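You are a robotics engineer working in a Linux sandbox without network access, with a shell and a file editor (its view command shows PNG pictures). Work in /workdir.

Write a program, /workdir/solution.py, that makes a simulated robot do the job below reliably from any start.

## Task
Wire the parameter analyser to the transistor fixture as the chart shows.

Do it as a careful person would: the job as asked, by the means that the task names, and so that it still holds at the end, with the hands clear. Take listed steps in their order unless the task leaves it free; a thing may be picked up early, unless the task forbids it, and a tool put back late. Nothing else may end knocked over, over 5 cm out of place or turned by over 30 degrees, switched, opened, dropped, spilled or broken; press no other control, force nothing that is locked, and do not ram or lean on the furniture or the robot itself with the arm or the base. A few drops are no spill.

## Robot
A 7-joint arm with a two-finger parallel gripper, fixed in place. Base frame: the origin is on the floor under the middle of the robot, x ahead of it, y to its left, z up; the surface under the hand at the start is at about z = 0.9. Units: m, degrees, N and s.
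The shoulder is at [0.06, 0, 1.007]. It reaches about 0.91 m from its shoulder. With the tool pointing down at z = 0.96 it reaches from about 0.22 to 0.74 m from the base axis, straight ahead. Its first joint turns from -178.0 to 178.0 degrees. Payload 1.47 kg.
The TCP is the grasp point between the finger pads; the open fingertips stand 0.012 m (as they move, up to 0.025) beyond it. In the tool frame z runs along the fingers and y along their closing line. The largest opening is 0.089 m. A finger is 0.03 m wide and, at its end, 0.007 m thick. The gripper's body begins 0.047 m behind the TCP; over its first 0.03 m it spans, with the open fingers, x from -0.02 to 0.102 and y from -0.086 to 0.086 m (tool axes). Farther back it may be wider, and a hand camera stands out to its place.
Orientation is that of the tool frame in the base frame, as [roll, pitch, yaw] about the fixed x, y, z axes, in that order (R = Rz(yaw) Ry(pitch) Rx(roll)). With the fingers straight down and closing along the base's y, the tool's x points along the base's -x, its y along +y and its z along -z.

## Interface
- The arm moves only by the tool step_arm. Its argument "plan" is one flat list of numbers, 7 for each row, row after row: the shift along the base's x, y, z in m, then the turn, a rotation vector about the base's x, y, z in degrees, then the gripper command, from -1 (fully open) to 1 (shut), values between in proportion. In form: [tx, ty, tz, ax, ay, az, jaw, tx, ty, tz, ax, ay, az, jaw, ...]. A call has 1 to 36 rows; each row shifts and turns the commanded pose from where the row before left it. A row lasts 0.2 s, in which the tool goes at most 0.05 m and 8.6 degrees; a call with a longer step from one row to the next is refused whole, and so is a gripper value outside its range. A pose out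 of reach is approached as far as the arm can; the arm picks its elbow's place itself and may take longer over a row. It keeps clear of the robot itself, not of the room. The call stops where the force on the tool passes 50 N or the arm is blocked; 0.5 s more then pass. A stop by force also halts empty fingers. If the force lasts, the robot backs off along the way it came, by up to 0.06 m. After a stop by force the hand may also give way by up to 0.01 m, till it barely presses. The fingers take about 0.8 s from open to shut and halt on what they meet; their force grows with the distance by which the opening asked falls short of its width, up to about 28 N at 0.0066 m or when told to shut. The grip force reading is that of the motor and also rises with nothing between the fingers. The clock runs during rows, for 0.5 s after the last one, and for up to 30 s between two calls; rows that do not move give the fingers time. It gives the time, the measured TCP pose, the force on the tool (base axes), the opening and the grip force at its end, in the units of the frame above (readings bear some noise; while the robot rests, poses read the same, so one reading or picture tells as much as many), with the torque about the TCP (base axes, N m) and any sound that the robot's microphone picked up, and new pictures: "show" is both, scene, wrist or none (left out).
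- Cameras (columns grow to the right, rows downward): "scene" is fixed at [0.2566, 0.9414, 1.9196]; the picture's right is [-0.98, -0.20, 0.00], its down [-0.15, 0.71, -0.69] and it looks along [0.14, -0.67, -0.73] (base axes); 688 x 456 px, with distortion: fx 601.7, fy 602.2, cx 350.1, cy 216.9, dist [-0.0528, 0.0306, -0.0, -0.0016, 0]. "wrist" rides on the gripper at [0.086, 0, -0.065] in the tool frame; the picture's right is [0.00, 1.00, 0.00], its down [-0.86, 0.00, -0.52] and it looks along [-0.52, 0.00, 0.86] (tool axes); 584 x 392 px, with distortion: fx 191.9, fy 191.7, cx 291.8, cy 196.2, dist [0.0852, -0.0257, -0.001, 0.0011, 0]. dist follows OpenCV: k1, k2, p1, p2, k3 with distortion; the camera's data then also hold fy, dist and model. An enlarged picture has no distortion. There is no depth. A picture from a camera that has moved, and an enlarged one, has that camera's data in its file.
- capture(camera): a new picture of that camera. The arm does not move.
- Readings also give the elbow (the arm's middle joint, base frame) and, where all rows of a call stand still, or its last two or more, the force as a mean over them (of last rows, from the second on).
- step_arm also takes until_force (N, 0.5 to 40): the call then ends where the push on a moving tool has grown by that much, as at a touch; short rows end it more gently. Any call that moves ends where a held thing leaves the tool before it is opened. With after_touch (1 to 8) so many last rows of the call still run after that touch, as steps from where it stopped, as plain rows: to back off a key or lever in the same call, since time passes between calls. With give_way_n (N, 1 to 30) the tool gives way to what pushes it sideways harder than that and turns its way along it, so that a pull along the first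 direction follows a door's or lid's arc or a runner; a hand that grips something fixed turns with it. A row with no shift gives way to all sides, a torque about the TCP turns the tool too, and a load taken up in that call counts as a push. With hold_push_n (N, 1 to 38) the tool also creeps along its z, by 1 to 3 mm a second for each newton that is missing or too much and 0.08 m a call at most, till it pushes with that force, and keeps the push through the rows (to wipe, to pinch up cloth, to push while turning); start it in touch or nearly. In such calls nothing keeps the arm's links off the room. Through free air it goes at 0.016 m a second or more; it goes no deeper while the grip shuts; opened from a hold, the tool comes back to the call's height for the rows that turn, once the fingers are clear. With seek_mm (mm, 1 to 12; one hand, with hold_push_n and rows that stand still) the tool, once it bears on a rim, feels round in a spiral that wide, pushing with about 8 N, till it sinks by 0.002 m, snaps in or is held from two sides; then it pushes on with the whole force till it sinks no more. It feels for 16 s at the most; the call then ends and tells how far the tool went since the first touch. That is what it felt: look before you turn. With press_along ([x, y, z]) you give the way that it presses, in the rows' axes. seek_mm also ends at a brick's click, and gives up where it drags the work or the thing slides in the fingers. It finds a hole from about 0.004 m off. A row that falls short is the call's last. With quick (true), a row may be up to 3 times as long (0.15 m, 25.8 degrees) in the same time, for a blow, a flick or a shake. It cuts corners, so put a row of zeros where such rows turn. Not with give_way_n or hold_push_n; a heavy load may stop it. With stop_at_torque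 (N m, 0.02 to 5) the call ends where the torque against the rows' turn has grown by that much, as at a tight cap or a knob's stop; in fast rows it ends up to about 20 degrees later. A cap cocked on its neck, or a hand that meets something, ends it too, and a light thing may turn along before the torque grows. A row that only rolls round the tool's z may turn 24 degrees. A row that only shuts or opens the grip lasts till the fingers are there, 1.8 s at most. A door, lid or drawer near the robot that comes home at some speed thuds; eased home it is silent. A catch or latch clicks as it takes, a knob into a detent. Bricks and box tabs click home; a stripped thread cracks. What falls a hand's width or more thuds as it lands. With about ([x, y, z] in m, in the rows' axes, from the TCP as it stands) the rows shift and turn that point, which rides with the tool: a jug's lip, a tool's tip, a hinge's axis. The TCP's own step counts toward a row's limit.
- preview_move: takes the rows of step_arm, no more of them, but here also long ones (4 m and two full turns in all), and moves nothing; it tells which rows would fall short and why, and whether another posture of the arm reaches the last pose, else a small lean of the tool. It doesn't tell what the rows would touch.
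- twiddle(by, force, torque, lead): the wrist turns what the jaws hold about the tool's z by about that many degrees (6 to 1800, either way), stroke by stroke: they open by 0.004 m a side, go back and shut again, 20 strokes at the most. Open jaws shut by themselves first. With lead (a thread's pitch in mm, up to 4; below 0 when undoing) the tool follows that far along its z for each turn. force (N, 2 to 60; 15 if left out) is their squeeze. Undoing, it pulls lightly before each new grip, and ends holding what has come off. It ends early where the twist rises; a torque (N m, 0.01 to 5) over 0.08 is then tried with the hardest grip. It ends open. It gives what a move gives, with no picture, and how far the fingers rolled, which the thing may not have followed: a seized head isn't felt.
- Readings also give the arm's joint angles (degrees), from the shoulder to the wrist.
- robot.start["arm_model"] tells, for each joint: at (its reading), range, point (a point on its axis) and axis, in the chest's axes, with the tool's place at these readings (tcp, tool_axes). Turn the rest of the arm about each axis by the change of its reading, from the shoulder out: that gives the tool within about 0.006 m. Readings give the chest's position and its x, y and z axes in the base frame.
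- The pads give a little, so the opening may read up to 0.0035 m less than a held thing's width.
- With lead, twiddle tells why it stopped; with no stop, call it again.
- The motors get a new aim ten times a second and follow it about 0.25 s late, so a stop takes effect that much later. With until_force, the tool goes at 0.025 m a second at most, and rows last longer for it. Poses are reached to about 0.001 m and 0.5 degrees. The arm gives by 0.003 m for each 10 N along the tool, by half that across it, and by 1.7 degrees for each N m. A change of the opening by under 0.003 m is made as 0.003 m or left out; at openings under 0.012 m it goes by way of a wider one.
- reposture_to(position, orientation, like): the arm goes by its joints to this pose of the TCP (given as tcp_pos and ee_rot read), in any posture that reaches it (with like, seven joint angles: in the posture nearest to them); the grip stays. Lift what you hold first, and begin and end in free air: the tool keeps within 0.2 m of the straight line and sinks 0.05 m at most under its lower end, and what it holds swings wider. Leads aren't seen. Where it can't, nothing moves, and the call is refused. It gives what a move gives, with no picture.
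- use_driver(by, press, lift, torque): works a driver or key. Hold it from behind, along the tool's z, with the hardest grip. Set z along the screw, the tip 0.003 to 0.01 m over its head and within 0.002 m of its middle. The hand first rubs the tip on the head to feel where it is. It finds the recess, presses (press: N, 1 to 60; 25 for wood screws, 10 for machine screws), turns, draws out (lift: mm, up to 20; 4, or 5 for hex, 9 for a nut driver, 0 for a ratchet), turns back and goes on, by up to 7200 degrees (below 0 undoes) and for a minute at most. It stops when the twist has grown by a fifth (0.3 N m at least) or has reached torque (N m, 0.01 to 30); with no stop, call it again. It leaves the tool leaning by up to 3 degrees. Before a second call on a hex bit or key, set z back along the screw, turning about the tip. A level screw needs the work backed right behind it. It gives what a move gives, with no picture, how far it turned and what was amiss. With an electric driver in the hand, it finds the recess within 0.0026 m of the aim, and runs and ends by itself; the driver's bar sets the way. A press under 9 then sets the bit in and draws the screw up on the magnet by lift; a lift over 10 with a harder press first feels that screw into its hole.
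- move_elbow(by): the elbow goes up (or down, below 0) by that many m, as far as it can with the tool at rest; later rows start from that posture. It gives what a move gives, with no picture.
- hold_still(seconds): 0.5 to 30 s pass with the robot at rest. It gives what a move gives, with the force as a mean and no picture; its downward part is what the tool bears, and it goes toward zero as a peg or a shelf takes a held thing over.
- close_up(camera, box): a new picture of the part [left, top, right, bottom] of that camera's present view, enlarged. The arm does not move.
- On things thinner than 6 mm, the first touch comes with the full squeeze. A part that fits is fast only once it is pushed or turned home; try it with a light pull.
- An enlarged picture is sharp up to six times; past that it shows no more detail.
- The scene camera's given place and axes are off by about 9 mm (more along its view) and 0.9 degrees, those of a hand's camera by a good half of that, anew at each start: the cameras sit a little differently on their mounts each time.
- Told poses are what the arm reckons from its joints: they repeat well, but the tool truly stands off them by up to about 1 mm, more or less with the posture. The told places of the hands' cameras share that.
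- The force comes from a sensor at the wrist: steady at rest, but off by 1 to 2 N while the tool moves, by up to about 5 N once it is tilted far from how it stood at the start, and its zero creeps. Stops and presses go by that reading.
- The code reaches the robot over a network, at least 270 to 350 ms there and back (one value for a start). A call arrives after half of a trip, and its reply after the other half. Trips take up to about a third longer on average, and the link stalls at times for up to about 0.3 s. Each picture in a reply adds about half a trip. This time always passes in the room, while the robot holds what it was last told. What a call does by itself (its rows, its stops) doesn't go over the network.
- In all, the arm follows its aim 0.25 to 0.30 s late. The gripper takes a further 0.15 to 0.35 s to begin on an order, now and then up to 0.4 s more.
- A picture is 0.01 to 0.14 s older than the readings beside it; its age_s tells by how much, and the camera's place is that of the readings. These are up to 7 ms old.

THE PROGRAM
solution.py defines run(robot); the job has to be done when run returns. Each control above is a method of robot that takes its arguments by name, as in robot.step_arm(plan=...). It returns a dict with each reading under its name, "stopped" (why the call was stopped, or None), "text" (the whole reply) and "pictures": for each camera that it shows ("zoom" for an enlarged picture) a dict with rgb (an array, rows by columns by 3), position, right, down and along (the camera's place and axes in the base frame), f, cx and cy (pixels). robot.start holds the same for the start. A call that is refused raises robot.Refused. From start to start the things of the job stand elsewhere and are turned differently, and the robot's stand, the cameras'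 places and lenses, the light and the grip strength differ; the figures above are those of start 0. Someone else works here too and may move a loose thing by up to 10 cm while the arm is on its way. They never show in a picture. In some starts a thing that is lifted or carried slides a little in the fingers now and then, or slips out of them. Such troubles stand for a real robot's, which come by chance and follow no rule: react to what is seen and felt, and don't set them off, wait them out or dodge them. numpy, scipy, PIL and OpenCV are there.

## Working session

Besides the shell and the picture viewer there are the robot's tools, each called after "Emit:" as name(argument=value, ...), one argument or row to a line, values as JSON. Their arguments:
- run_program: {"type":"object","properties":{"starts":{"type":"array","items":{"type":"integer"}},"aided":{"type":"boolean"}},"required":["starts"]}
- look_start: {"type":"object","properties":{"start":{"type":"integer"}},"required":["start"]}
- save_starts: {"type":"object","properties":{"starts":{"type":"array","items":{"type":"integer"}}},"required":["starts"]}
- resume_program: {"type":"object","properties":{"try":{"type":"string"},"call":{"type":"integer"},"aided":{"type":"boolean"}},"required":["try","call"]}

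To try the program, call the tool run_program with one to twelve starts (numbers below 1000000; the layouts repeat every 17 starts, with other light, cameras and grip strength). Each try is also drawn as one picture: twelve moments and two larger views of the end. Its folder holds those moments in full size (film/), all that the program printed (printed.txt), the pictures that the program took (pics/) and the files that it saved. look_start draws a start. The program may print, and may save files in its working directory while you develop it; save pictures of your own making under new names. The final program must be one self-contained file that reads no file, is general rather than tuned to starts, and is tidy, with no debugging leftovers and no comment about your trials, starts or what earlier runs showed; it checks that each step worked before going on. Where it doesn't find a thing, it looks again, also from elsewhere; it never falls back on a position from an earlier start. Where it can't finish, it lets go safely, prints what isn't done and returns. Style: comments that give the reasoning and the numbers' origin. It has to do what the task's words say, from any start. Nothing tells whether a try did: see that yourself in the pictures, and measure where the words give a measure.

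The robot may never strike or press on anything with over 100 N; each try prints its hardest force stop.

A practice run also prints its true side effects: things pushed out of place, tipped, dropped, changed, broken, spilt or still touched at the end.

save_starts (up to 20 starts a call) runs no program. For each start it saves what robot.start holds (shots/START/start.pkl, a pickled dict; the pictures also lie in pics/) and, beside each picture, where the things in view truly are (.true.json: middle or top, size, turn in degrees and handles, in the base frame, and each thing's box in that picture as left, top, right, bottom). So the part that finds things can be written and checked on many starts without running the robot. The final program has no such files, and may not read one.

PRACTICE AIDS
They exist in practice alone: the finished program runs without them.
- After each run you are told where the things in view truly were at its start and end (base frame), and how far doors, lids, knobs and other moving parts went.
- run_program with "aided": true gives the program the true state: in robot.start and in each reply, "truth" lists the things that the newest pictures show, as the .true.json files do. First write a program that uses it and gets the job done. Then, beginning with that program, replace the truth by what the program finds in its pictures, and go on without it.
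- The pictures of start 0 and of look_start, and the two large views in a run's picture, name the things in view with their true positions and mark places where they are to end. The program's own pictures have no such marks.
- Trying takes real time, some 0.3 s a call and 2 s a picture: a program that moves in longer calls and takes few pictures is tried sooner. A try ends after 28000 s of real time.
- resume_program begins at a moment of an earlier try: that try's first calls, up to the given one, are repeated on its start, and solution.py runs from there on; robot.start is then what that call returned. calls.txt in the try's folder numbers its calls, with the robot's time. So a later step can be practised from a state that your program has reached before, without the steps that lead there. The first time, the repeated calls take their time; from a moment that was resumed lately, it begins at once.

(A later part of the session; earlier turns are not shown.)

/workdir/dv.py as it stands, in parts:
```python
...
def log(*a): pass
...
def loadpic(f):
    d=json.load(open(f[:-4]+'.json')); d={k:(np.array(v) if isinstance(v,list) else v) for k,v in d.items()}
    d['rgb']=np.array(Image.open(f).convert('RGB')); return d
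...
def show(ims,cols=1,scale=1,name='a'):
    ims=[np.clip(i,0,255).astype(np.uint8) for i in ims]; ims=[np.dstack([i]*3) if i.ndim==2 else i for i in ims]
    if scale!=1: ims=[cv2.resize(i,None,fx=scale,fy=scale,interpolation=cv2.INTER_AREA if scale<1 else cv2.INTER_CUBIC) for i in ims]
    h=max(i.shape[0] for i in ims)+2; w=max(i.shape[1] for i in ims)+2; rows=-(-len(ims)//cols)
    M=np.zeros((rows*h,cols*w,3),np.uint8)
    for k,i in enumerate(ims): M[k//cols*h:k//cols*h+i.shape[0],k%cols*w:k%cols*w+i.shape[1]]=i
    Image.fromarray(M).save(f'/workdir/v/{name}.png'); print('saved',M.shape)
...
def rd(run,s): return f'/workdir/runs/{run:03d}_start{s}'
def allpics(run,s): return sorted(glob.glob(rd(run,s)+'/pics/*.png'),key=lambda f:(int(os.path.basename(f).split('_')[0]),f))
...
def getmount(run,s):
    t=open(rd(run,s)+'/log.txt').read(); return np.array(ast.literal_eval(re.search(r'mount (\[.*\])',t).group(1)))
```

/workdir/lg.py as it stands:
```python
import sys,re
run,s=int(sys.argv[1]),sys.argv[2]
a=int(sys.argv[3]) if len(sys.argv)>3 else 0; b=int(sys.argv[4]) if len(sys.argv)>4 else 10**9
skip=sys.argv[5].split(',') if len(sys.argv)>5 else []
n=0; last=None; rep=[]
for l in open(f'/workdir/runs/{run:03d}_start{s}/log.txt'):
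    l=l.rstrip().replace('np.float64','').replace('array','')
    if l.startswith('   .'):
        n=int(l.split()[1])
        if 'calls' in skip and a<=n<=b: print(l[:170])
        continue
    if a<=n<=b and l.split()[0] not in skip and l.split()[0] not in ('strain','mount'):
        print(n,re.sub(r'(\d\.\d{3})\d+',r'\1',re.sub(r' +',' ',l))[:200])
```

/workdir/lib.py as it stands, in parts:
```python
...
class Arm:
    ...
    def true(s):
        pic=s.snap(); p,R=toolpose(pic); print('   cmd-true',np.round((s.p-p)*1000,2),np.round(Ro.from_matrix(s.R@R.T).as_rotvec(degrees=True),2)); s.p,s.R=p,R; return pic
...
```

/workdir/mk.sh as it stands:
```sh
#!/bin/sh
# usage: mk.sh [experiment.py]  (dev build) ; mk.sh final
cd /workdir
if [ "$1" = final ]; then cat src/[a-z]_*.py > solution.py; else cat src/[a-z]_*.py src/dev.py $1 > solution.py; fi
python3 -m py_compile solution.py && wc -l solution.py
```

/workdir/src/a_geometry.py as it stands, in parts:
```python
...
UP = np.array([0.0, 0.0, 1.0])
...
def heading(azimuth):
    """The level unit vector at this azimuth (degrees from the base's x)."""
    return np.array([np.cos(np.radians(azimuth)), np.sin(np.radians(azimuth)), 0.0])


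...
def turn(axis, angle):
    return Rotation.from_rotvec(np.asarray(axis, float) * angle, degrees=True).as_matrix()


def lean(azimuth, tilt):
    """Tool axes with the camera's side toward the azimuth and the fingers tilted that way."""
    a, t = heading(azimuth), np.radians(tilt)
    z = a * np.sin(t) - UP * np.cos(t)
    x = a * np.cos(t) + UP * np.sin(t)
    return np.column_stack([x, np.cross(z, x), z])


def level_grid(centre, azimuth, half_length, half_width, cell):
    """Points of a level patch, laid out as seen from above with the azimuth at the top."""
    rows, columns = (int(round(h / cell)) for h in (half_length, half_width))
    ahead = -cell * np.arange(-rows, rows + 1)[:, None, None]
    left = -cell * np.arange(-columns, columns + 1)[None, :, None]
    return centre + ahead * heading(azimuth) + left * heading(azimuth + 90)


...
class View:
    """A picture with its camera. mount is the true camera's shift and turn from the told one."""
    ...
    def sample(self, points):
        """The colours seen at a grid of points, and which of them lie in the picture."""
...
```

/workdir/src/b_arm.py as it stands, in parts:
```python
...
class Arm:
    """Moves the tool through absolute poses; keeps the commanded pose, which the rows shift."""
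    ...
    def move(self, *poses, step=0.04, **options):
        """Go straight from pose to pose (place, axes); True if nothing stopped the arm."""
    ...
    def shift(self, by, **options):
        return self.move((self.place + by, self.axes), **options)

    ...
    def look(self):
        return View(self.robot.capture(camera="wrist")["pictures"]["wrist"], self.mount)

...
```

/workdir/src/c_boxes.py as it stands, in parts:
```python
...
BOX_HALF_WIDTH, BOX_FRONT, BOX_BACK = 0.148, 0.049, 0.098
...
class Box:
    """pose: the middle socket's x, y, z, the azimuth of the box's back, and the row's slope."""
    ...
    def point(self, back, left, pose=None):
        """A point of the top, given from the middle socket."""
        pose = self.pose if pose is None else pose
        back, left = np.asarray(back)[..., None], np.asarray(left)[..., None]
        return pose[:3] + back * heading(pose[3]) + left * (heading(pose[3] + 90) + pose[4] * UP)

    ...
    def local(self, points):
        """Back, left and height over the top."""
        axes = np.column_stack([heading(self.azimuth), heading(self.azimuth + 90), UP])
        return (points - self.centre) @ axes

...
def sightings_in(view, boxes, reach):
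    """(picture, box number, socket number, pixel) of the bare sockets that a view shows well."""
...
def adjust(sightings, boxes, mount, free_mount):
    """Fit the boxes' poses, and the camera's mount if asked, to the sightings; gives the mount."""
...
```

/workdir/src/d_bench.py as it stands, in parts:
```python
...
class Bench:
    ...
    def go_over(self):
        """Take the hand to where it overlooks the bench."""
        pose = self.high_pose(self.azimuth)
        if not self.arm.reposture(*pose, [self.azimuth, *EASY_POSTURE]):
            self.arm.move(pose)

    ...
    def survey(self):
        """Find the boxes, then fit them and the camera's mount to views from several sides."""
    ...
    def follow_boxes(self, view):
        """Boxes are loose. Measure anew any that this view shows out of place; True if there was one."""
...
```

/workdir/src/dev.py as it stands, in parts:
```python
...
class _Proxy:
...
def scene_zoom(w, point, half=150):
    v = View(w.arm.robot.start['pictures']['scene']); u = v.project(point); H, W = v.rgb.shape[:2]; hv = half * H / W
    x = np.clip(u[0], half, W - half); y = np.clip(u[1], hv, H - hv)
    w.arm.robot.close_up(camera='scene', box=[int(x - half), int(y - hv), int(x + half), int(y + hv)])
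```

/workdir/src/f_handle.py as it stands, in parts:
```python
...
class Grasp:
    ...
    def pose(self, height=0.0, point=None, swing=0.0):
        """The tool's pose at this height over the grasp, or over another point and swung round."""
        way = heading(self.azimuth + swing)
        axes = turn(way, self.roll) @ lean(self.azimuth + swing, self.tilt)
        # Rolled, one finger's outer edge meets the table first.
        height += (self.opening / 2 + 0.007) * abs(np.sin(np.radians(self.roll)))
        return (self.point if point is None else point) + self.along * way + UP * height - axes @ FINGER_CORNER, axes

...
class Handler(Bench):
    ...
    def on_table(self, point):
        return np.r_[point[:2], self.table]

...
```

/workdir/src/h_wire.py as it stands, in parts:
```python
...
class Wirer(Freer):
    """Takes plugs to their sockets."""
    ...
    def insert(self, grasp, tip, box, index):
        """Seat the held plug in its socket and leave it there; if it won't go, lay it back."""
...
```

View /workdir/runs/023_start0/film.png

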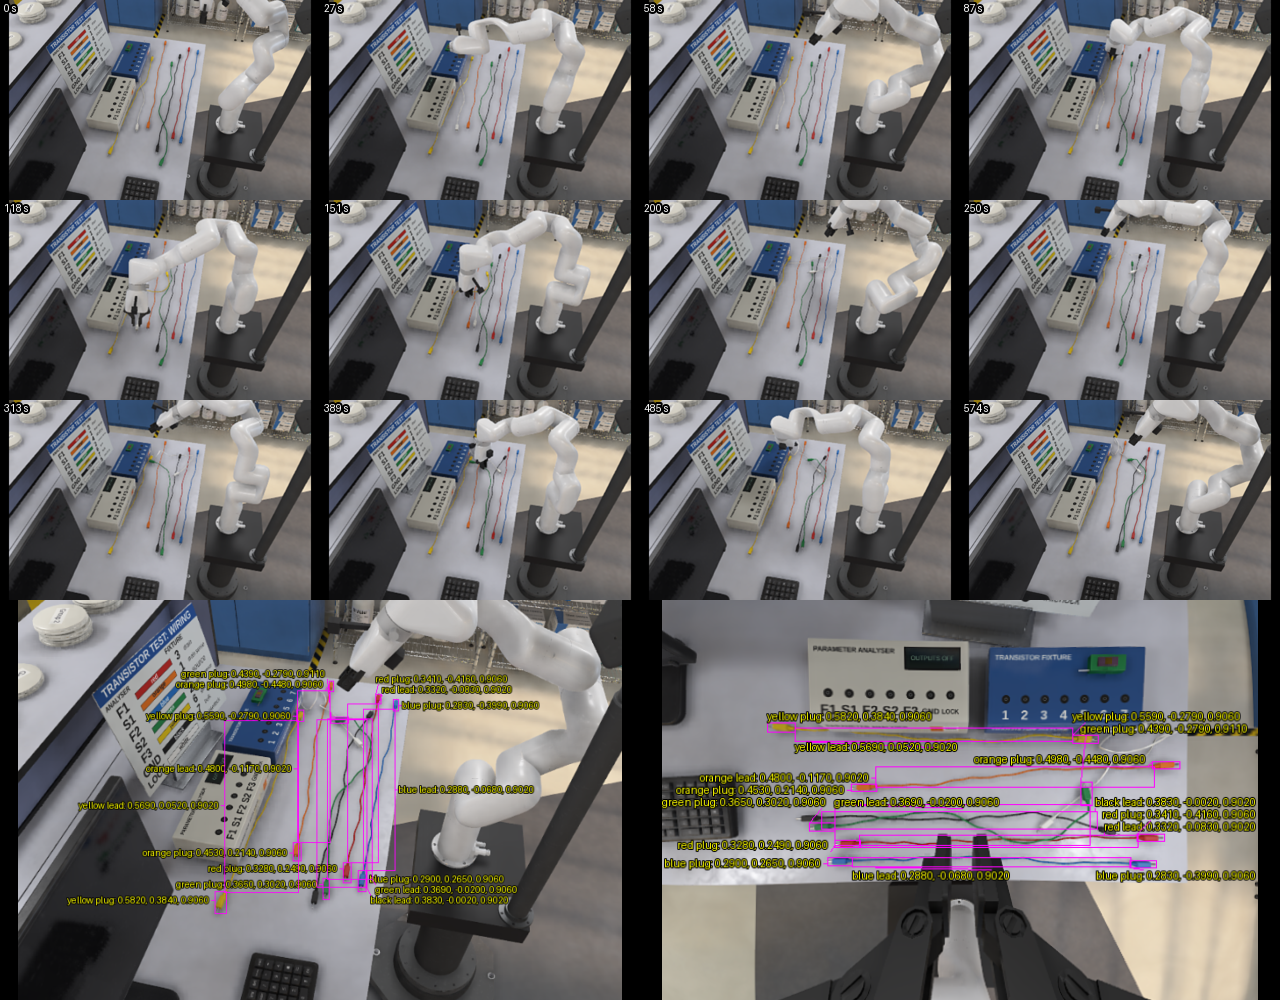

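```bash
cd /workdir && sed -i "s/print(n,re.sub/print(n,re.sub/" lg.py && python3 lg.py 23 10 0 999 rough,others,close,landed,width,hoist | grep -v 'prop out'; echo; python3 lg.py 23 11 0 999 rough,others,close,landed,width,hoist | grep -v 'prop out'; echo;  python3 lg.py 23 14 0 999 rough,others,close,landed,width,hoist | grep -v 'prop out'
```

```text
17 boxes [[0.626, 0.129, 0.970, -0.101, 0.000], [0.614, -0.195, 0.956, 1.173, -0.000]] table 0.900 az 0.609
21 beside [('yellow', ([-0.082, 0.115]), (95.1), 0.86)]
25 beside [('yellow', ([ 0.038 , -0.214]), (-79.4), 0.96), ('black', ([-0.028, -0.156]), (-173.4), 0.6)]
25 ===== free yellow
36 relocate to [0.345 0.131 0.900] swing -3.500 failures 0
36 take [0.542 0.243 0.900] az 289 tilt 50 roll 0 open 0.026
42 taut [ 4.7 -1.8 -1.5]
50 cord grasp [0.516 0.106 0.900] 143.503 cost 0.126 38
50 take [0.516 0.106 0.900] az 144 tilt 0 roll 0 open 0.013
66 TROUBLE the lead slipped out
68 ===== free yellow
79 relocate to [0.351 0.113 0.900] swing 0.0 failures 0
79 take [0.501 0.11 0.900] az 94 tilt 50 roll 0 open 0.022
85 taut [ 1.8 -1.8 -1.5]
93 cord grasp [0.502 0.031 0.900] 171.006 cost 0.054 30
93 take [0.502 0.031 0.900] az 171 tilt 0 roll 0 open 0.013
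142 state hooked [-0.056 0.224 0.000]
157 take [ 0.472 -0.297 0.900] az -89 tilt 50 roll 0 open 0.022
169 prop white [-0.081 0.039 -0.048 ] 0.935
173 cord grasp [0.487 0.039 0.900] 166.322 cost 0.132 34
173 take [0.487 0.039 0.900] az 166 tilt 0 roll 0 open 0.013
177 TROUBLE the fingers did not get hold of the lead
179 ===== free yellow
190 relocate to [ 0.347 -0.368 0.900] swing 0.0 failures 0
190 take [ 0.532 -0.158 0.900] az 2 tilt 50 roll 0 open 0.022
211 cord grasp [0.468 0.024 0.900] -21.520 cost 0.077 30
211 take [0.468 0.024 0.900] az -22 tilt 0 roll 0 open 0.013
228 state hooked [-0.058 0.224 0.034]
243 take [ 0.425 -0.429 0.900] az -91 tilt 50 roll 0 open 0.022
255 prop orange [-0.082 0.039 -0.048 ] 67.935
259 cord grasp [0.471 0.028 0.900] -66.669 cost 0.108 24
259 take [0.471 0.028 0.900] az -67 tilt 0 roll 0 open 0.013
263 TROUBLE the fingers did not get hold of the lead
265 ===== free yellow
276 relocate to [ 0.426 -0.292 0.900] swing 0.0 failures 0
276 take [ 0.531 -0.157 0.900] az 49 tilt 50 roll 0 open 0.03
296 cord grasp [ 0.472 -0.012 0.900] -59.066 cost 0.044 24
296 take [ 0.472 -0.012 0.900] az -59 tilt 0 roll 0 open 0.013
314 state hooked [-0.05 0.199 0.034]
323 measured analyser [ 0.628 0.128 0.970 0.739 -0.001] 0.957
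333 take [ 0.431 -0.287 0.900] az 29 tilt 50 roll 0 open 0.022
345 prop orange [-0.085 0.044 -0.048 ] 62.435
349 cord grasp [0.474 0.007 0.900] 56.355 cost 0.086 14
349 take [0.474 0.007 0.900] az 56 tilt 0 roll 0 open 0.013
372 swing edge 2.1 to go 34.5 [ 0.6 -0.7 -13.2] [ 0.614 -0.195 0.956 1.159 -0.003] 0.002
374 swing edge 2.6 to go 34.6 [ 0.8 -1.2 -9.6] [ 0.614 -0.195 0.956 1.183 -0.002 ] 0.002
376 swing edge 2.7 to go 34.4 [ 1.1 -1.7 -15.1] [ 0.614 -0.195 0.956 1.181 -0.001] 0.002
378 swing edge 1.8 to go 34.6 [-0.1 -0.5 -1.5] [ 0.614 -0.195 0.956 1.203 -0.002] 0.002
380 swing edge 1.0 to go 34.7 [ 0.7 -0.9 -4.1] [ 0.614 -0.196 0.955 1.155 -0.003] 0.002
382 swing edge 1.3 to go 34.8 [ 1.7 -2.4 -12.2] [ 0.614 -0.196 0.956 1.138 -0.004 ] 0.002
384 swing edge 0.9 to go 29.9 [ 1. -3.1 -14.4] [ 0.611 -0.199 0.955 2.780 -0.003] 0.002
386 swing edge 1.2 to go 29.3 [ 0.7 -2.5 -11.9] [ 0.610 -0.199 0.956 2.945 -0.004 ] 0.002
388 swing edge 1.1 to go 29.0 [ 0.4 -2. -10.7] [ 0.610 -0.199 0.955 3.042 -0.004] 0.002
390 swing edge 1.1 to go 28.8 [ 1.3 -2.9 -13.7] [ 0.610 -0.199 0.955 3.216 -0.004] 0.002
392 swing edge -0.2 to go 28.4 [ 0.8 -2.9 -13.2] [ 0.610 -0.201 0.955 3.299 -0.005] 0.002
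394 swing edge 1.3 to go 28.1 [ 1.2 -3. -14. ] [ 0.609 -0.199 0.956 3.235 -0.001] 0.002
396 swing edge 2.0 to go 28.7 [ 0.7 -3.1 -15.3] [ 0.610 -0.202 0.956 3.082 0.011] 0.002
398 swing edge 6.0 to go 30.0 [ 0.9 -3. -15.4] [ 0.611 -0.204 0.959 2.646 0.037] 0.002
400 swing edge 10.6 to go 30.9 [ 1. -3.1 -15.6] [ 0.612 -0.205 0.962 2.423 0.061] 0.002
402 swing edge 14.4 to go 31.2 [ 0.9 -3. -15.4] [ 0.612 -0.207 0.964 2.276 0.085] 0.002
404 swing edge 17.7 to go 30.1 [ 1.5 -3. -15.6] [ 0.611 -0.208 0.966 2.583 0.100] 0.002
406 swing edge 17.8 to go 26.9 [ 2.1 -2.9 -15.8] [ 0.609 -0.207 0.967 3.503 0.096] 0.002
408 swing edge 17.8 to go 22.4 [ 2. -3.2 -15.5] [ 0.606 -0.207 0.967 4.815 0.091] 0.002
410 swing edge 17.0 to go 18.5 [ 2. -3.5 -15.3] [ 0.603 -0.208 0.966 5.975 0.085] 0.002
412 swing edge 16.2 to go 14.7 [ 2.2 -3.3 -15.7] [ 0.601 -0.209 0.966 6.992 0.081] 0.002
414 swing edge 16.9 to go 12.3 [ 2.3 -3.3 -16.1] [ 0.599 -0.210 0.966 7.692 0.081] 0.002
416 swing edge 16.8 to go 4.6 [ 2.5 -3.5 -15.6] [ 0.595 -0.213 0.966 9.791 0.079] 0.002
418 swing edge 16.5 to go 3.7 [ 3. -3.6 -15.5] [ 0.594 -0.214 0.966 10.115 0.076] 0.002
420 swing edge 16.7 to go -4.1 [ 2.5 -3.7 -15.7] [ 0.590 -0.217 0.965 12.100 0.078] 0.002
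426 lowered 0.007 [ 0.593 -0.211 0.963 12.275 -0.001]
434 beside [('yellow', ([ 0.018, -0.176]), (-76.4), 0.67), ('black', ([-0.001, -0.155]), (-162.4), 0.64)]
434 take [ 0.649 -0.38 0.900] az -76 tilt 0 roll 10 open 0.022
439 drawn [ 0.001 -0.182 -0.033] 0.013
447 cord grasp [ 0.490 -0.241 0.900] 48.695 cost 0.030 66
447 take [ 0.490 -0.241 0.900] az 49 tilt 0 roll 0 open 0.013
470 measured analyser [ 0.630 0.126 0.970 1.906 -0.001] 0.970
472 measured fixture [ 0.589 -0.212 0.956 12.027 -0.001] 0.944
474 measured fixture [ 0.589 -0.211 0.956 12.014 -0.001] 0.963
474 ===== free yellow
489 TROUBLE there is no room to pinch the yellow cord
491 moved [-0.024 -0.016 -0. 10.840 -0.001 ]

17 boxes [[0.675, 0.181, 0.970, -0.031, 0.000], [0.664, -0.141, 0.956, 0.673, 0.000]] table 0.900 az 0.914
21 beside [('yellow', ([-0.077, 0.094]), (93.9), 0.54)]
25 beside [('yellow', ([ 0.000, -0.243]), (-84.6), 0.87)]
25 ===== free yellow
36 relocate to [ 0.464 -0.331 0.900] swing 0.0 failures 0
36 take [ 0.589 -0.376 0.900] az -84 tilt 30 roll 0 open 0.022
52 relocate to [0.453 0.203 0.900] swing 0.0 failures 0
52 take [0.597 0.274 0.900] az 295 tilt 50 roll 10 open 0.03
65 cord grasp [0.561 0.089 0.900] 139.269 cost 0.058 40
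65 take [0.561 0.089 0.900] az 139 tilt 0 roll 0 open 0.013
81 state hooked [-0.063 0.169 0.035]
96 take [ 0.503 -0.361 0.900] az -89 tilt 50 roll 0 open 0.022
108 prop orange [-0.086 0.037 -0.048 ] 57.240
112 cord grasp [0.454 0.127 0.900] -58.660 cost 0.169 40
112 take [0.454 0.127 0.900] az -59 tilt 0 roll 0 open 0.013
156 cord grasp [ 0.544 -0.171 0.900] 47.005 cost 0.012 38
156 take [ 0.544 -0.171 0.900] az 47 tilt 0 roll 0 open 0.013
178 measured fixture [ 0.656 -0.147 0.956 4.352 -0.001] 0.936
180 measured fixture [ 0.656 -0.147 0.956 4.356 -0.001] 0.974
180 TROUBLE the fixture was lost from sight
182 ===== free yellow
193 relocate to [0.438 0.089 0.900] swing 0.0 failures 0
193 take [0.524 0.056 0.900] az -8 tilt 30 roll 0 open 0.022
206 cord grasp [ 0.489 -0.016 0.900] -6.317 cost 0.070 34
206 take [ 0.489 -0.016 0.900] az -6 tilt 0 roll 0 open 0.013
239 state hooked [-0.079 -0.010 0.200]
263 take [ 0.455 -0.327 0.900] az -78 tilt 50 roll 0 open 0.022
275 prop white [-0.080 -0.040 -0.048] 9.558
279 cord grasp [ 0.442 -0.187 0.900] 14.716 cost 0.120 54
279 take [ 0.442 -0.187 0.900] az 15 tilt 0 roll 0 open 0.013
315 swing edge 2.6 to go 28.6 [ -0.1 -0.2 -13.9] [ 0.657 -0.147 0.957 4.520 -0.001 ] 0.002
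317 swing edge 9.1 to go 31.1 [ 0.2 -0.3 -14.8] [ 0.659 -0.147 0.960 4.511 -0.000] 0.002
319 swing edge 19.9 to go 36.2 [ 0. -0.4 -14.2] [ 0.664 -0.147 0.967 4.511 -0.001] 0.002
321 swing edge 16.3 to go 34.6 [ 0.6 -0.5 -14.6] [ 0.663 -0.147 0.965 4.533 -0.001] 0.002
323 swing edge 15.8 to go 34.2 [ 1.2 -0.3 -14.4] [ 0.662 -0.147 0.965 4.503 -0.001] 0.002
325 swing edge 16.5 to go 34.5 [ 1.5 -0.5 -14.5] [ 0.663 -0.147 0.965 4.524 -0.001] 0.002
327 swing edge 15.9 to go 34.6 [ 1.9 -0.4 -14.4] [ 0.663 -0.147 0.965 4.516 -0.002] 0.002
329 swing edge 12.3 to go 32.6 [ 2.5 -0.5 -14.7] [ 0.661 -0.147 0.962 4.442 -0.001] 0.002
331 swing edge 13.0 to go 32.4 [ 2.4 -0.7 -14.7] [ 0.661 -0.147 0.963 4.316 -0.001] 0.002
333 swing edge 16.7 to go 34.2 [ 2.5 -0.8 -14.6] [ 0.662 -0.147 0.965 4.340 -0.001] 0.002
335 swing edge 17.1 to go 34.2 [ 3.2 -0.7 -14.7] [ 0.662 -0.147 0.965 4.353 -0.001] 0.002
337 swing edge 17.3 to go 33.4 [ 3.6 -0.7 -14.7] [ 0.662 -0.146 0.966 3.989 -0.001] 0.002
339 swing edge 11.4 to go 22.1 [ 3.3 -0.6 -14.7] [ 0.653 -0.143 0.962 1.190 -0.001] 0.002
341 swing edge 16.7 to go 24.2 [ 3.1 -0.7 -14.8] [ 0.655 -0.143 0.965 1.098 -0.001 ] 0.002
343 swing edge 16.8 to go 22.1 [ 3.4 -0.5 -14.7] [ 0.653 -0.142 0.965 0.489 -0.002 ] 0.002
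345 swing edge 15.3 to go 14.1 [ 3.6 -0.4 -14.9] [ 0.647 -0.139 0.964 -1.792 -0.001] 0.002
347 swing edge 17.4 to go 13.1 [ 3.9 -0.1 -14.8] [ 0.647 -0.138 0.966 -2.515 -0.001] 0.002
349 swing edge 15.7 to go 6.9 [ 4. -0.1 -14.9] [ 0.643 -0.135 0.965 -4.037 -0.002] 0.002
351 swing edge 17.3 to go 3.4 [ 4. 0.1 -14.6] [ 0.641 -0.133 0.966 -5.275 -0.001] 0.002
353 swing edge 15.4 to go -3.6 [ 4.2 0.1 -14.6] [ 0.636 -0.130 0.964 -7.172 -0.003] 0.002
357 lowered 0.008 [ 0.635 -0.130 0.963 -7.142 -0.003 ]
365 beside [('yellow', ([-0.021, -0.176]), (-97.6), 0.56), ('yellow', ([-0.022, -0.155]), (90.9), 0.5)]
365 take [ 0.592 -0.303 0.900] az 52 tilt 50 roll -10 open 0.034
370 drawn [-0.111 -0.186 -0.029] 0.013
378 cord grasp [ 0.465 -0.148 0.900] 86.175 cost 0.086 50
378 take [ 0.465 -0.148 0.900] az 86 tilt 0 roll 0 open 0.013
400 measured fixture [ 0.617 -0.121 0.956 -12.718 -0.001 ] 0.925
402 measured fixture [ 0.617 -0.121 0.956 -12.718 -0.000] 0.975
402 ===== free yellow
413 relocate to [ 0.424 -0.066 0.900] swing 1.999 failures 0
413 take [ 0.475 -0.268 0.900] az -96 tilt 15 roll 0 open 0.022
453 relocate to [ 0.397 -0.245 0.900] swing 0.0 failures 0
453 take [ 0.514 -0.143 0.900] az 37 tilt 50 roll 0 open 0.022
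455 TROUBLE the fingers did not get hold of the lead
457 ===== free yellow
487 relocate to [ 0.397 -0.245 0.900] swing 0.0 failures 1
493 cord grasp [ 0.465 -0.175 0.900] 11.773 cost 0.003 102
493 take [ 0.465 -0.175 0.900] az 12 tilt 0 roll 0 open 0.013
506 cord grasp [ 0.485 -0.163 0.900] -39.815 cost 0.027 50
506 take [ 0.485 -0.163 0.900] az -40 tilt 0 roll 0 open 0.013
542 state free [-0.062 -0.111 0.23 ]
546 moved [ -0.046 0.020 -0.000 -13.392 -0.001]

17 boxes [[0.675, 0.180, 0.970, -0.132, -0.001], [0.665, -0.141, 0.956, -0.718, 0.000]] table 0.900 az -0.004
21 beside [('yellow', ([-0.079, 0.133]), (100.0), 0.84)]
25 beside [('yellow', ([ 0.043, -0.197]), (-80.0), 0.76)]
25 ===== free yellow
36 relocate to [ 0.462 -0.268 0.900] swing 0.0 failures 0
36 take [ 0.554 -0.304 0.900] az -90 tilt 15 roll 0 open 0.022
52 relocate to [0.456 0.235 0.900] swing -3.500 failures 0
52 take [0.597 0.313 0.900] az 288 tilt 50 roll 0 open 0.026
58 taut [ 1.6 -1.2 -0.6]
66 cord grasp [0.566 0.186 0.900] 145.016 cost 0.147 10
66 take [0.566 0.186 0.900] az 145 tilt 0 roll 0 open 0.013
83 state hooked [-0.060 0.279 0.026]
98 take [ 0.483 -0.380 0.900] az -93 tilt 50 roll 0 open 0.022
110 prop orange [-0.085 0.040 -0.047] 53.713
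114 TROUBLE there is no room to pinch the yellow cord
116 ===== free yellow
127 relocate to [ 0.416 -0.076 0.900] swing 0.0 failures 0
127 take [ 0.580 -0.101 0.900] az 53 tilt 50 roll 0 open 0.022
143 relocate to [0.450 0.199 0.900] swing 0.0 failures 0
143 take [0.523 0.234 0.900] az 94 tilt 50 roll 0 open 0.022
156 cord grasp [0.566 0.115 0.900] 167.350 cost 0.220 34
156 take [0.566 0.115 0.900] az 167 tilt 0 roll 0 open 0.013
172 state hooked [-0.052 0.223 0.026]
181 measured analyser [ 0.676 0.179 0.970 0.378 -0.001] 0.972
191 take [ 0.450 -0.274 0.900] az -120 tilt 50 roll 0 open 0.026
203 prop white [-0.084 0.040 -0.047] 57.713
207 cord grasp [0.521 0.107 0.900] -39.902 cost 0.123 24
207 take [0.521 0.107 0.900] az -40 tilt 0 roll 0 open 0.013
211 TROUBLE the fingers did not get hold of the lead
213 ===== free yellow
224 relocate to [ 0.474 -0.229 0.900] swing 0.0 failures 0
224 take [ 0.580 -0.100 0.900] az 57 tilt 50 roll 0 open 0.022
244 cord grasp [0.505 0.117 0.900] -58.897 cost 0.121 44
244 take [0.505 0.117 0.900] az -59 tilt 0 roll 0 open 0.013
267 state hooked [-0.046 0.232 0.091]
276 measured analyser [ 0.678 0.177 0.970 1.206 -0.001] 0.966
286 take [ 0.479 -0.228 0.900] az 61 tilt 50 roll 0 open 0.03
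298 prop white [-0.087 0.035 -0.047] 66.213
302 cord grasp [0.516 0.082 0.900] -17.534 cost 0.096 36
302 take [0.516 0.082 0.900] az -18 tilt 0 roll 0 open 0.013
328 cord grasp [ 0.550 -0.173 0.900] 55.317 cost 0.009 54
328 take [ 0.550 -0.173 0.900] az 55 tilt 0 roll 0 open 0.013
350 measured fixture [ 0.664 -0.142 0.956 -0.775 -0.001] 0.977
350 TROUBLE the fixture was lost from sight
352 ===== free yellow
363 relocate to [0.431 0.136 0.900] swing 0.0 failures 0
363 take [0.534 0.121 0.900] az 60 tilt 50 roll 0 open 0.022
376 cord grasp [0.519 0.042 0.900] -11.843 cost 0.041 20
376 take [0.519 0.042 0.900] az -12 tilt 0 roll 0 open 0.013
394 state hooked [-0.053 0.180 0.032]
403 measured analyser [ 0.680 0.176 0.970 2.333 -0.001] 0.986
413 take [ 0.460 -0.057 0.900] az 31 tilt 50 roll 0 open 0.022
425 prop white [-0.106 0.036 -0.047] 22.271
425 prop white [-0.125 0.026 -0.047] -147.728
434 take [ 0.447 -0.209 0.900] az -96 tilt 50 roll 0 open 0.022
446 prop green [-0.078 0.041 -0.047] -0.728
450 cord grasp [0.535 0.043 0.900] -30.701 cost 0.064 24
450 take [0.535 0.043 0.900] az -31 tilt 0 roll 0 open 0.013
454 TROUBLE the fingers did not get hold of the lead
456 ===== free yellow
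467 relocate to [0.468 0.304 0.900] swing 0.0 failures 0
467 take [0.546 0.331 0.900] az 88 tilt 50 roll 0 open 0.022
487 cord grasp [0.537 0.022 0.900] -35.258 cost 0.019 34
487 take [0.537 0.022 0.900] az -35 tilt 0 roll 0 open 0.013
491 TROUBLE the fingers did not get hold of the lead
493 moved [-0.000 -0.000 0.000 -0.057 -0.002]
```

```bash
cd /workdir && cat > t1.py <<'E'
from dv import *
ims=[]
for s in (0,10,11,14):
    t=open(rd(23,s)+'/log.txt').read(); mount=getmount(23,s)
    b=ast.literal_eval(re.search(r'boxes (\[\[.*\]\])',t).group(1)); fx=Box('fixture',.055,b[1])
    fs=allpics(23,s); 
    v=View(loadpic(fs[2]),mount)
    g=level_grid(fx.point(0.06,0.08)-UP*0.05,fx.azimuth,0.2,0.32,0.001)
    im=v.sample(g)[0].copy()
    for bk in (-0.049,0.098,0.128,0.158):
        r=int(200-(bk-0.06)*1000); im[r,::4]=(255,0,0)
    for l in (0.148,-0.148): im[::4,int(320-(l-0.08)*1000)]=(255,0,0)
    ims.append(im)
show(ims,2)
E
python3 t1.py; python3 - <<'E'
import json
for s in (0,10,11,14):
    print(s,[(t['name'],t.get('centre'),t.get('size'),t.get('yaw')) for t in json.load(open(f'/workdir/shots/{s}/pics/000_scene.true.json'))['things'] if 'plug' not in t['name'] and 'lead' not in t['name']])
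E
```

```text
saved (806, 1286, 3)
0 []
10 []
11 []
14 []
```

View /workdir/v/a.png

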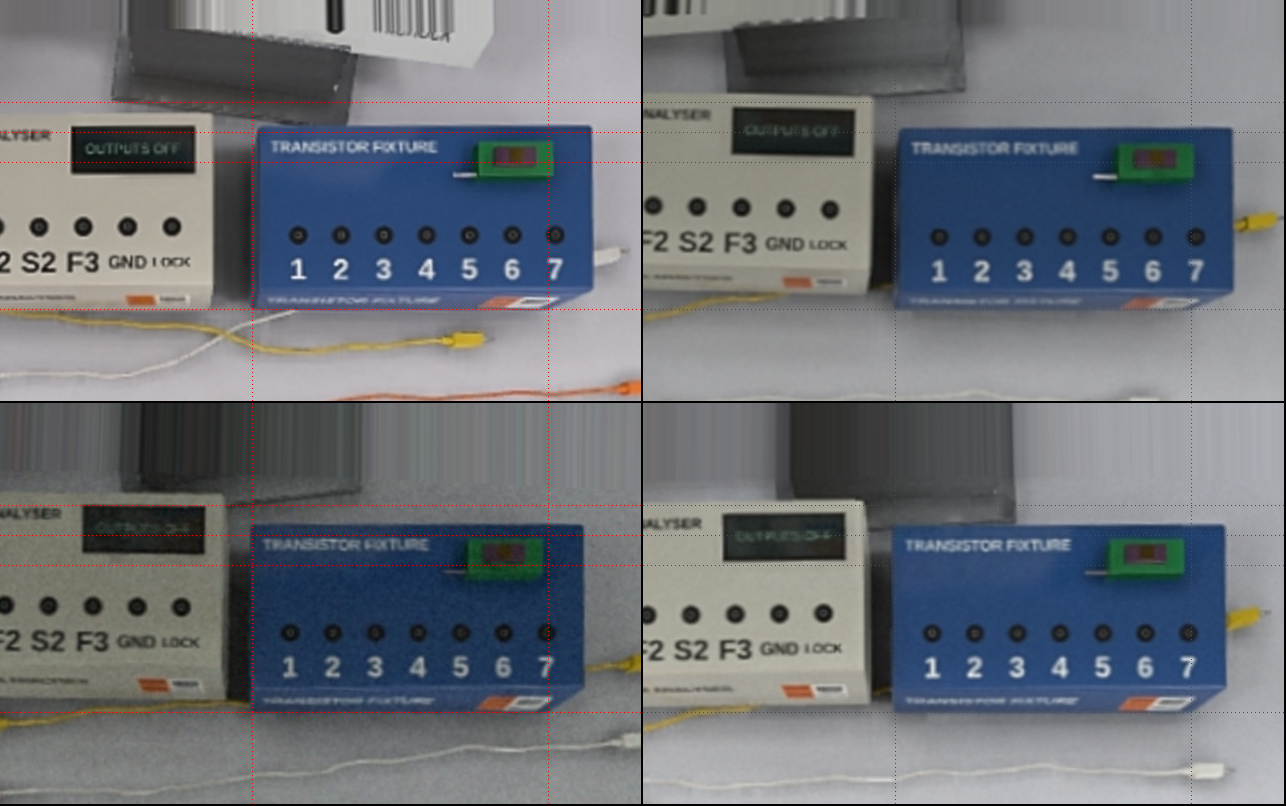

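```bash
cd /workdir && cat > e_lift.py <<'E'
import traceback
def trial(w,box,axes,tip,opening,h,up):
    arm=w.arm; back=heading(box.azimuth)
    arm.opening=opening
    contact=w.on_table(box.point(-BOX_FRONT,0.0))+UP*h
    p=contact-axes@tip
    arm.move((p-back*0.04+UP*0.1,axes),(p-back*0.02,axes))
    zero=arm.force
    arm.shift(back*0.04,step=0.003,until_force=8)
    start=arm.tcp
    log('touch',box.local(arm.tcp+axes@tip),arm.force-zero)
    rec=[]
    for k in range(10):
        arm.shift(back*0.002+UP*up*(k<8))
        d=arm.tcp-start; f=arm.force-zero
        rec.append(f"({d@back*1000:.1f},{d[2]*1000:.1f}):({-f@back:.1f},{-f[2]:.1f})")
    log('rec',*rec)
    scene_zoom(w,box.point(-0.04,0.0),70); arm.look()
    arm.move((arm.place-UP*up*8-back*0.004,axes),(arm.place-UP*up*8-back*0.04,axes),step=0.003)
    arm.shift(UP*0.15)
    arm.opening=0.012
    old=box.pose.copy(); w.go_over(); w.follow_boxes(arm.look()); log('moved',box.pose-old)
def run(robot):
    w=Wirer(Arm(_Proxy(robot))); w.survey()
    box=w.boxes[1]
    try:
        log('===== open 50'); trial(w,box,lean(box.azimuth,50),np.array([0.015,0,0.019]),0.06,0.040,0.002)
        log('===== shut 50'); trial(w,box,lean(box.azimuth,50),np.array([0.015,0,0.024]),0.012,0.040,0.002)
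        log('===== pad')
        axes=turn(heading(box.azimuth+90),-28)@lean(box.azimuth+90,0)
        y=-np.sign(axes[:,1]@heading(box.azimuth))*0.0445
        trial(w,box,axes,np.array([0.0,y,0.012]),0.089,0.038,0.002)
    except Exception: log(traceback.format_exc())
E
./mk.sh e_lift.py
```

```text
1472 solution.py
```

Emit:
run_program(
  starts=[10,11],
)

```text
start 10: the program ran to its end; ended at 131 s after 77 calls; force stops 0; side effects: none; picture: runs/024_start10/film.png
truly, at the start (base frame, m): red lead middle [0.317, 0.044, 0.903]; red plug middle [0.28, 0.374, 0.906], turned 6.0 degrees; red plug middle [0.351, -0.286, 0.906], turned -176.0 degrees; orange lead middle [0.435, -0.097, 0.902]; orange plug middle [0.441, 0.234, 0.906], turned -1.0 degrees; orange plug middle [0.425, -0.429, 0.906], turned 179.0 degrees; blue lead middle [0.331, -0.005, 0.902]; blue plug middle [0.342, 0.315, 0.906], turned 4.0 degrees; blue plug middle [0.307, -0.322, 0.906], turned -172.0 degrees; green lead middle [0.408, 0.008, 0.903]; green plug middle [0.406, 0.339, 0.906], turned 2.0 degrees; green plug middle [0.373, -0.322, 0.907], turned 168.0 degrees; yellow lead middle [0.597, -0.082, 0.902]; yellow plug middle [0.541, 0.245, 0.906], turned 10.0 degrees; yellow plug middle [0.656, -0.409, 0.907], turned -170.0 degrees; black lead middle [0.384, -0.097, 0.902]
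truly, at the end (base frame, m): red lead middle [0.317, 0.044, 0.903]; red plug middle [0.28, 0.374, 0.906], turned 6.0 degrees; red plug middle [0.351, -0.286, 0.906], turned -176.0 degrees; orange lead middle [0.435, -0.097, 0.902]; orange plug middle [0.441, 0.234, 0.906], turned -1.0 degrees; orange plug middle [0.425, -0.429, 0.906], turned 179.0 degrees; blue lead middle [0.331, -0.005, 0.902]; blue plug middle [0.342, 0.315, 0.906], turned 4.0 degrees; blue plug middle [0.307, -0.322, 0.906], turned -172.0 degrees; green lead middle [0.408, 0.008, 0.903]; green plug middle [0.406, 0.339, 0.906], turned 2.0 degrees; green plug middle [0.373, -0.322, 0.907], turned 168.0 degrees; yellow lead middle [0.609, -0.075, 0.902]; yellow plug middle [0.541, 0.245, 0.906], turned 10.0 degrees; yellow plug middle [0.654, -0.4, 0.907], turned -178.0 degrees; black lead middle [0.384, -0.097, 0.902]

start 11: the program ran to its end; ended at 141 s after 77 calls; force stops 0; side effects: none; picture: runs/024_start11/film.png
truly, at the start (base frame, m): red lead middle [0.374, 0.103, 0.902]; red plug middle [0.386, 0.435, 0.906], turned -2.0 degrees; red plug middle [0.362, -0.229, 0.906], turned 178.0 degrees; orange lead middle [0.499, -0.032, 0.902]; orange plug middle [0.494, 0.298, 0.906], turned -7.0 degrees; orange plug middle [0.503, -0.363, 0.906], turned -179.0 degrees; blue lead middle [0.332, 0.026, 0.902]; blue plug middle [0.329, 0.358, 0.906], turned 0.0 degrees; blue plug middle [0.332, -0.306, 0.906], turned -180.0 degrees; green lead middle [0.489, 0.058, 0.904]; green plug middle [0.477, 0.387, 0.906], turned -1.0 degrees; green plug middle [0.477, -0.269, 0.906], turned 180.0 degrees; yellow lead middle [0.631, -0.056, 0.902]; yellow plug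 middle [0.597, 0.274, 0.906], turned 6.0 degrees; yellow plug middle [0.668, -0.386, 0.906], turned -174.0 degrees; black lead middle [0.481, 0.111, 0.904]
truly, at the end (base frame, m): red lead middle [0.374, 0.103, 0.902]; red plug middle [0.386, 0.435, 0.906], turned -2.0 degrees; red plug middle [0.362, -0.229, 0.906], turned 178.0 degrees; orange lead middle [0.499, -0.032, 0.902]; orange plug middle [0.494, 0.298, 0.906], turned -7.0 degrees; orange plug middle [0.503, -0.363, 0.906], turned -179.0 degrees; blue lead middle [0.332, 0.026, 0.902]; blue plug middle [0.329, 0.358, 0.906], turned 0.0 degrees; blue plug middle [0.332, -0.306, 0.906], turned -180.0 degrees; green lead middle [0.489, 0.058, 0.904]; green plug middle [0.477, 0.387, 0.906], turned -1.0 degrees; green plug middle [0.477, -0.269, 0.906], turned 180.0 degrees; yellow lead middle [0.643, -0.055, 0.902]; yellow plug middle [0.597, 0.274, 0.906], turned 6.0 degrees; yellow plug middle [0.67, -0.382, 0.906], turned 171.0 degrees; black lead middle [0.481, 0.111, 0.904]
```

```bash
cd /workdir && python3 lg.py 24 10; python3 lg.py 24 11; python3 - <<'E'
import sys; sys.path.insert(0,'/workdir')
from dv import *
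ims=[]
for s in (10,11):
    for f in allpics(24,s):
        d=loadpic(f)
        if 'zoom' in f and np.linalg.norm(d['position'][2]-1.92)<0.2: ims.append(cv2.resize(d['rgb'],(420,280)))
show(ims,3)
E
```

```text
17 boxes [[0.626, 0.129, 0.970, -0.113, 0.000], [0.614, -0.195, 0.956, 1.169, -0.000]] table 0.900 az 0.609
17 ===== open 50
19 touch [-0.053 -0.000 -0.016] [-3.8 -0.3 0.5]
29 rec (1.0,0.6):(4.4,2.4) (1.2,1.0):(9.0,4.2) (1.6,1.1):(13.9,4.6) (1.7,1.5):(17.0,6.7) (7.6,7.4):(8.7,2.4) (5.8,10.2):(-0.1,0.1) (6.1,9.4):(4.0,1.5) (6.2,9.8):(8.9,2.8) (6.4,9.8):(12.7,2.3) (7.7,10.8):
37 measured fixture [ 0.621 -0.197 0.956 1.028 -0.002] 0.940
37 moved [ 0.007 -0.001 0.000 -0.140 -0.001]
37 ===== shut 50
39 touch [-0.052 -0.001 -0.016] [-0.5 -0.1 0.5]
49 rec (0.1,0.5):(4.3,1.3) (0.3,1.0):(8.8,3.0) (0.4,1.7):(12.0,4.6) (0.5,2.0):(16.5,5.6) (0.6,2.4):(21.4,7.0) (5.9,5.6):(13.9,6.2) (6.0,6.0):(17.5,8.0) (7.4,8.2):(13.6,6.8) (11.4,10.1):(16.6,5.7) (11.4,1
57 measured fixture [ 0.634 -0.196 0.955 0.856 -0.002] 0.926
57 moved [ 0.012 0.000 -0.000 -0.171 0.000]
57 ===== pad
59 touch [-0.05 0.000 -0.017] [-1.8 0.1 0.3]
69 rec (0.3,0.1):(6.2,1.4) (0.6,0.5):(9.2,3.1) (0.8,1.0):(12.2,4.8) (1.1,0.9):(16.0,5.8) (1.3,0.8):(19.8,7.3) (5.7,6.5):(14.2,5.2) (6.0,6.5):(18.7,5.8) (6.2,6.5):(21.3,6.9) (6.7,6.4):(24.7,5.8) (14.0,10.
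77 measured fixture [ 0.647 -0.196 0.956 0.465 -0.002] 0.936
77 moved [ 0.013 0.000 0.000 -0.390 0.000]
17 boxes [[0.675, 0.181, 0.970, -0.026, 0.000], [0.664, -0.141, 0.956, 0.675, 0.000]] table 0.900 az 0.914
17 ===== open 50
19 touch [-0.051 -0.001 -0.016] [ 0.1 0.2 -0.4]
29 rec (0.2,0.9):(4.9,1.1) (0.3,1.6):(7.7,3.1) (0.4,1.9):(12.8,3.5) (1.2,2.8):(16.6,3.7) (4.3,6.3):(14.3,3.7) (7.0,10.4):(15.7,-1.8) (8.8,12.8):(12.2,-0.5) (9.3,14.1):(17.3,0.2) (12.2,13.6):(17.1,0.4) (1
37 measured fixture [ 0.679 -0.141 0.956 -0.027 -0.000] 0.936
37 moved [ 0.015 0.000 0.000 -0.703 -0.001]
37 ===== shut 50
39 touch [-0.051 0.001 -0.015] [-0.4 -0.1 0.1]
49 rec (0.1,0.1):(4.8,1.3) (0.2,0.5):(7.3,3.6) (0.3,1.3):(13.6,4.1) (0.4,1.5):(17.4,4.6) (0.8,1.9):(19.4,6.7) (5.0,5.7):(14.7,6.1) (7.5,8.0):(14.2,5.6) (10.3,10.5):(12.2,4.6) (11.3,11.0):(16.1,3.7) (14.2
57 measured fixture [ 0.693 -0.140 0.956 -0.556 -0.001] 0.945
57 moved [ 0.013 0.000 -0.000 -0.528 -0.000]
57 ===== pad
59 touch [-0.049 0.000 -0.017] [-1.4 0. 0.7]
69 rec (0.1,0.2):(5.6,0.4) (0.3,0.1):(7.8,1.1) (0.8,-0.3):(13.7,1.8) (1.1,-0.4):(15.2,4.2) (3.6,0.4):(14.6,6.0) (3.7,0.5):(17.4,6.7) (7.6,4.7):(14.5,5.5) (8.0,4.9):(17.5,7.0) (8.4,4.7):(21.0,6.3) (12.9,6
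77 measured fixture [ 0.706 -0.140 0.956 -1.054 -0.000] 0.950
77 moved [ 0.013 0. 0. -0.498 0.000]
saved (564, 1266, 3)
```

View /workdir/v/a.png

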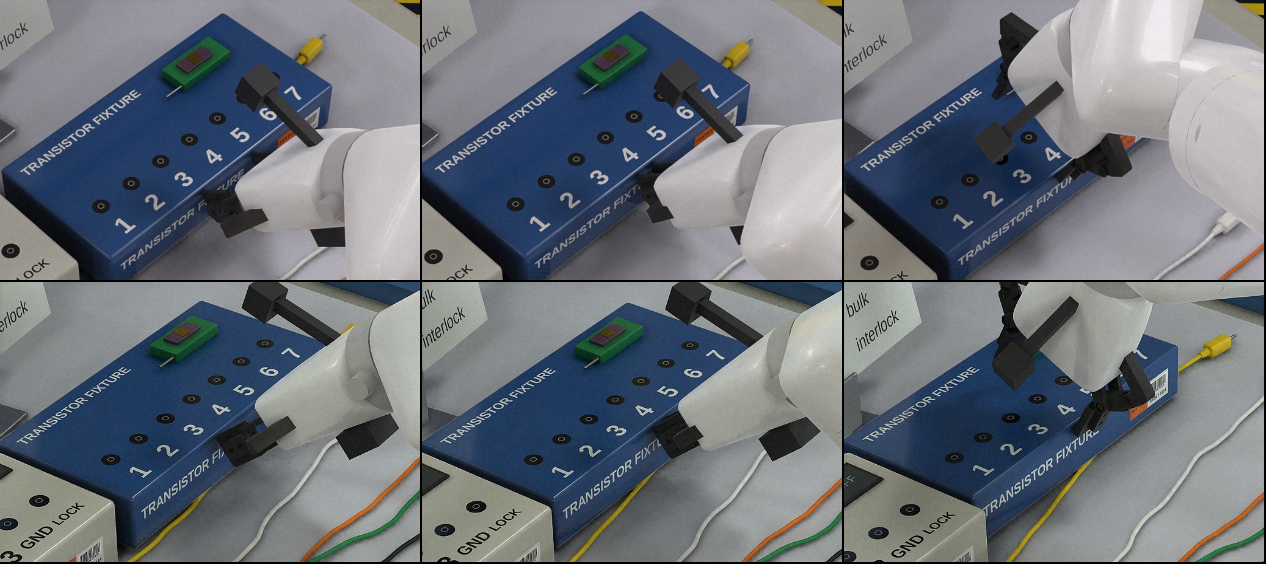

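```bash
cd /workdir && grep rec runs/024_start1[01]/log.txt | cut -d' ' -f8- ; python3 - <<'E'
import sys; sys.path.insert(0,'/workdir')
from dv import *
ims=[]
for s in (10,11):
    fs=allpics(24,s); mount=getmount(24,s)
    t=open(rd(24,s)+'/log.txt').read()
    b=ast.literal_eval(re.search(r'boxes (\[\[.*\]\])',t).group(1)); boxes=[Box('analyser',.07,b[0]),Box('fixture',.055,b[1])]
    k=0
    for i,f in enumerate(fs):
        d=loadpic(f)
        if 'zoom' in f and abs(d['position'][2]-1.92)<0.2:
            v=View(loadpic(fs[i+1]),mount); ims.append(v.rgb)
            boxes[1].pose[:3]+=heading(boxes[1].azimuth)*0.012
            for reach in (0.014,0.004):
                si=sightings_in(v,boxes,reach); adjust(si,boxes,mount,False)
            print(s,k,len(si),boxes[1].pose); k+=1
show(ims,3,0.72)
E
```

```text
(6.1,9.4):(4.0,1.5) (6.2,9.8):(8.9,2.8) (6.4,9.8):(12.7,2.3) (7.7,10.8):(13.5,1.1)
(6.0,6.0):(17.5,8.0) (7.4,8.2):(13.6,6.8) (11.4,10.1):(16.6,5.7) (11.4,10.1):(19.4,5.0)
(6.0,6.5):(18.7,5.8) (6.2,6.5):(21.3,6.9) (6.7,6.4):(24.7,5.8) (14.0,10.8):(13.4,4.1)
(8.8,12.8):(12.2,-0.5) (9.3,14.1):(17.3,0.2) (12.2,13.6):(17.1,0.4) (14.9,14.4):(14.6,0.9)
(7.5,8.0):(14.2,5.6) (10.3,10.5):(12.2,4.6) (11.3,11.0):(16.1,3.7) (14.2,11.2):(15.7,3.1)
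(7.6,4.7):(14.5,5.5) (8.0,4.9):(17.5,7.0) (8.4,4.7):(21.0,6.3) (12.9,6.9):(15.8,5.2)
10 0 7 [ 0.6219 -0.197   0.9563  1.1706 -0.0028]
10 1 7 [ 0.6332 -0.1966  0.9566  0.875  -0.0028]
10 2 6 [ 0.647  -0.1962  0.9553  0.6003 -0.0016]
11 0 7 [ 0.6801 -0.1413  0.9561  0.231   0.    ]
11 1 7 [ 0.6939 -0.1407  0.9564 -0.2744 -0.0006]
11 2 6 [ 0.7059 -0.1416  0.9555 -0.8147  0.0021]
saved (568, 1266, 3)
```

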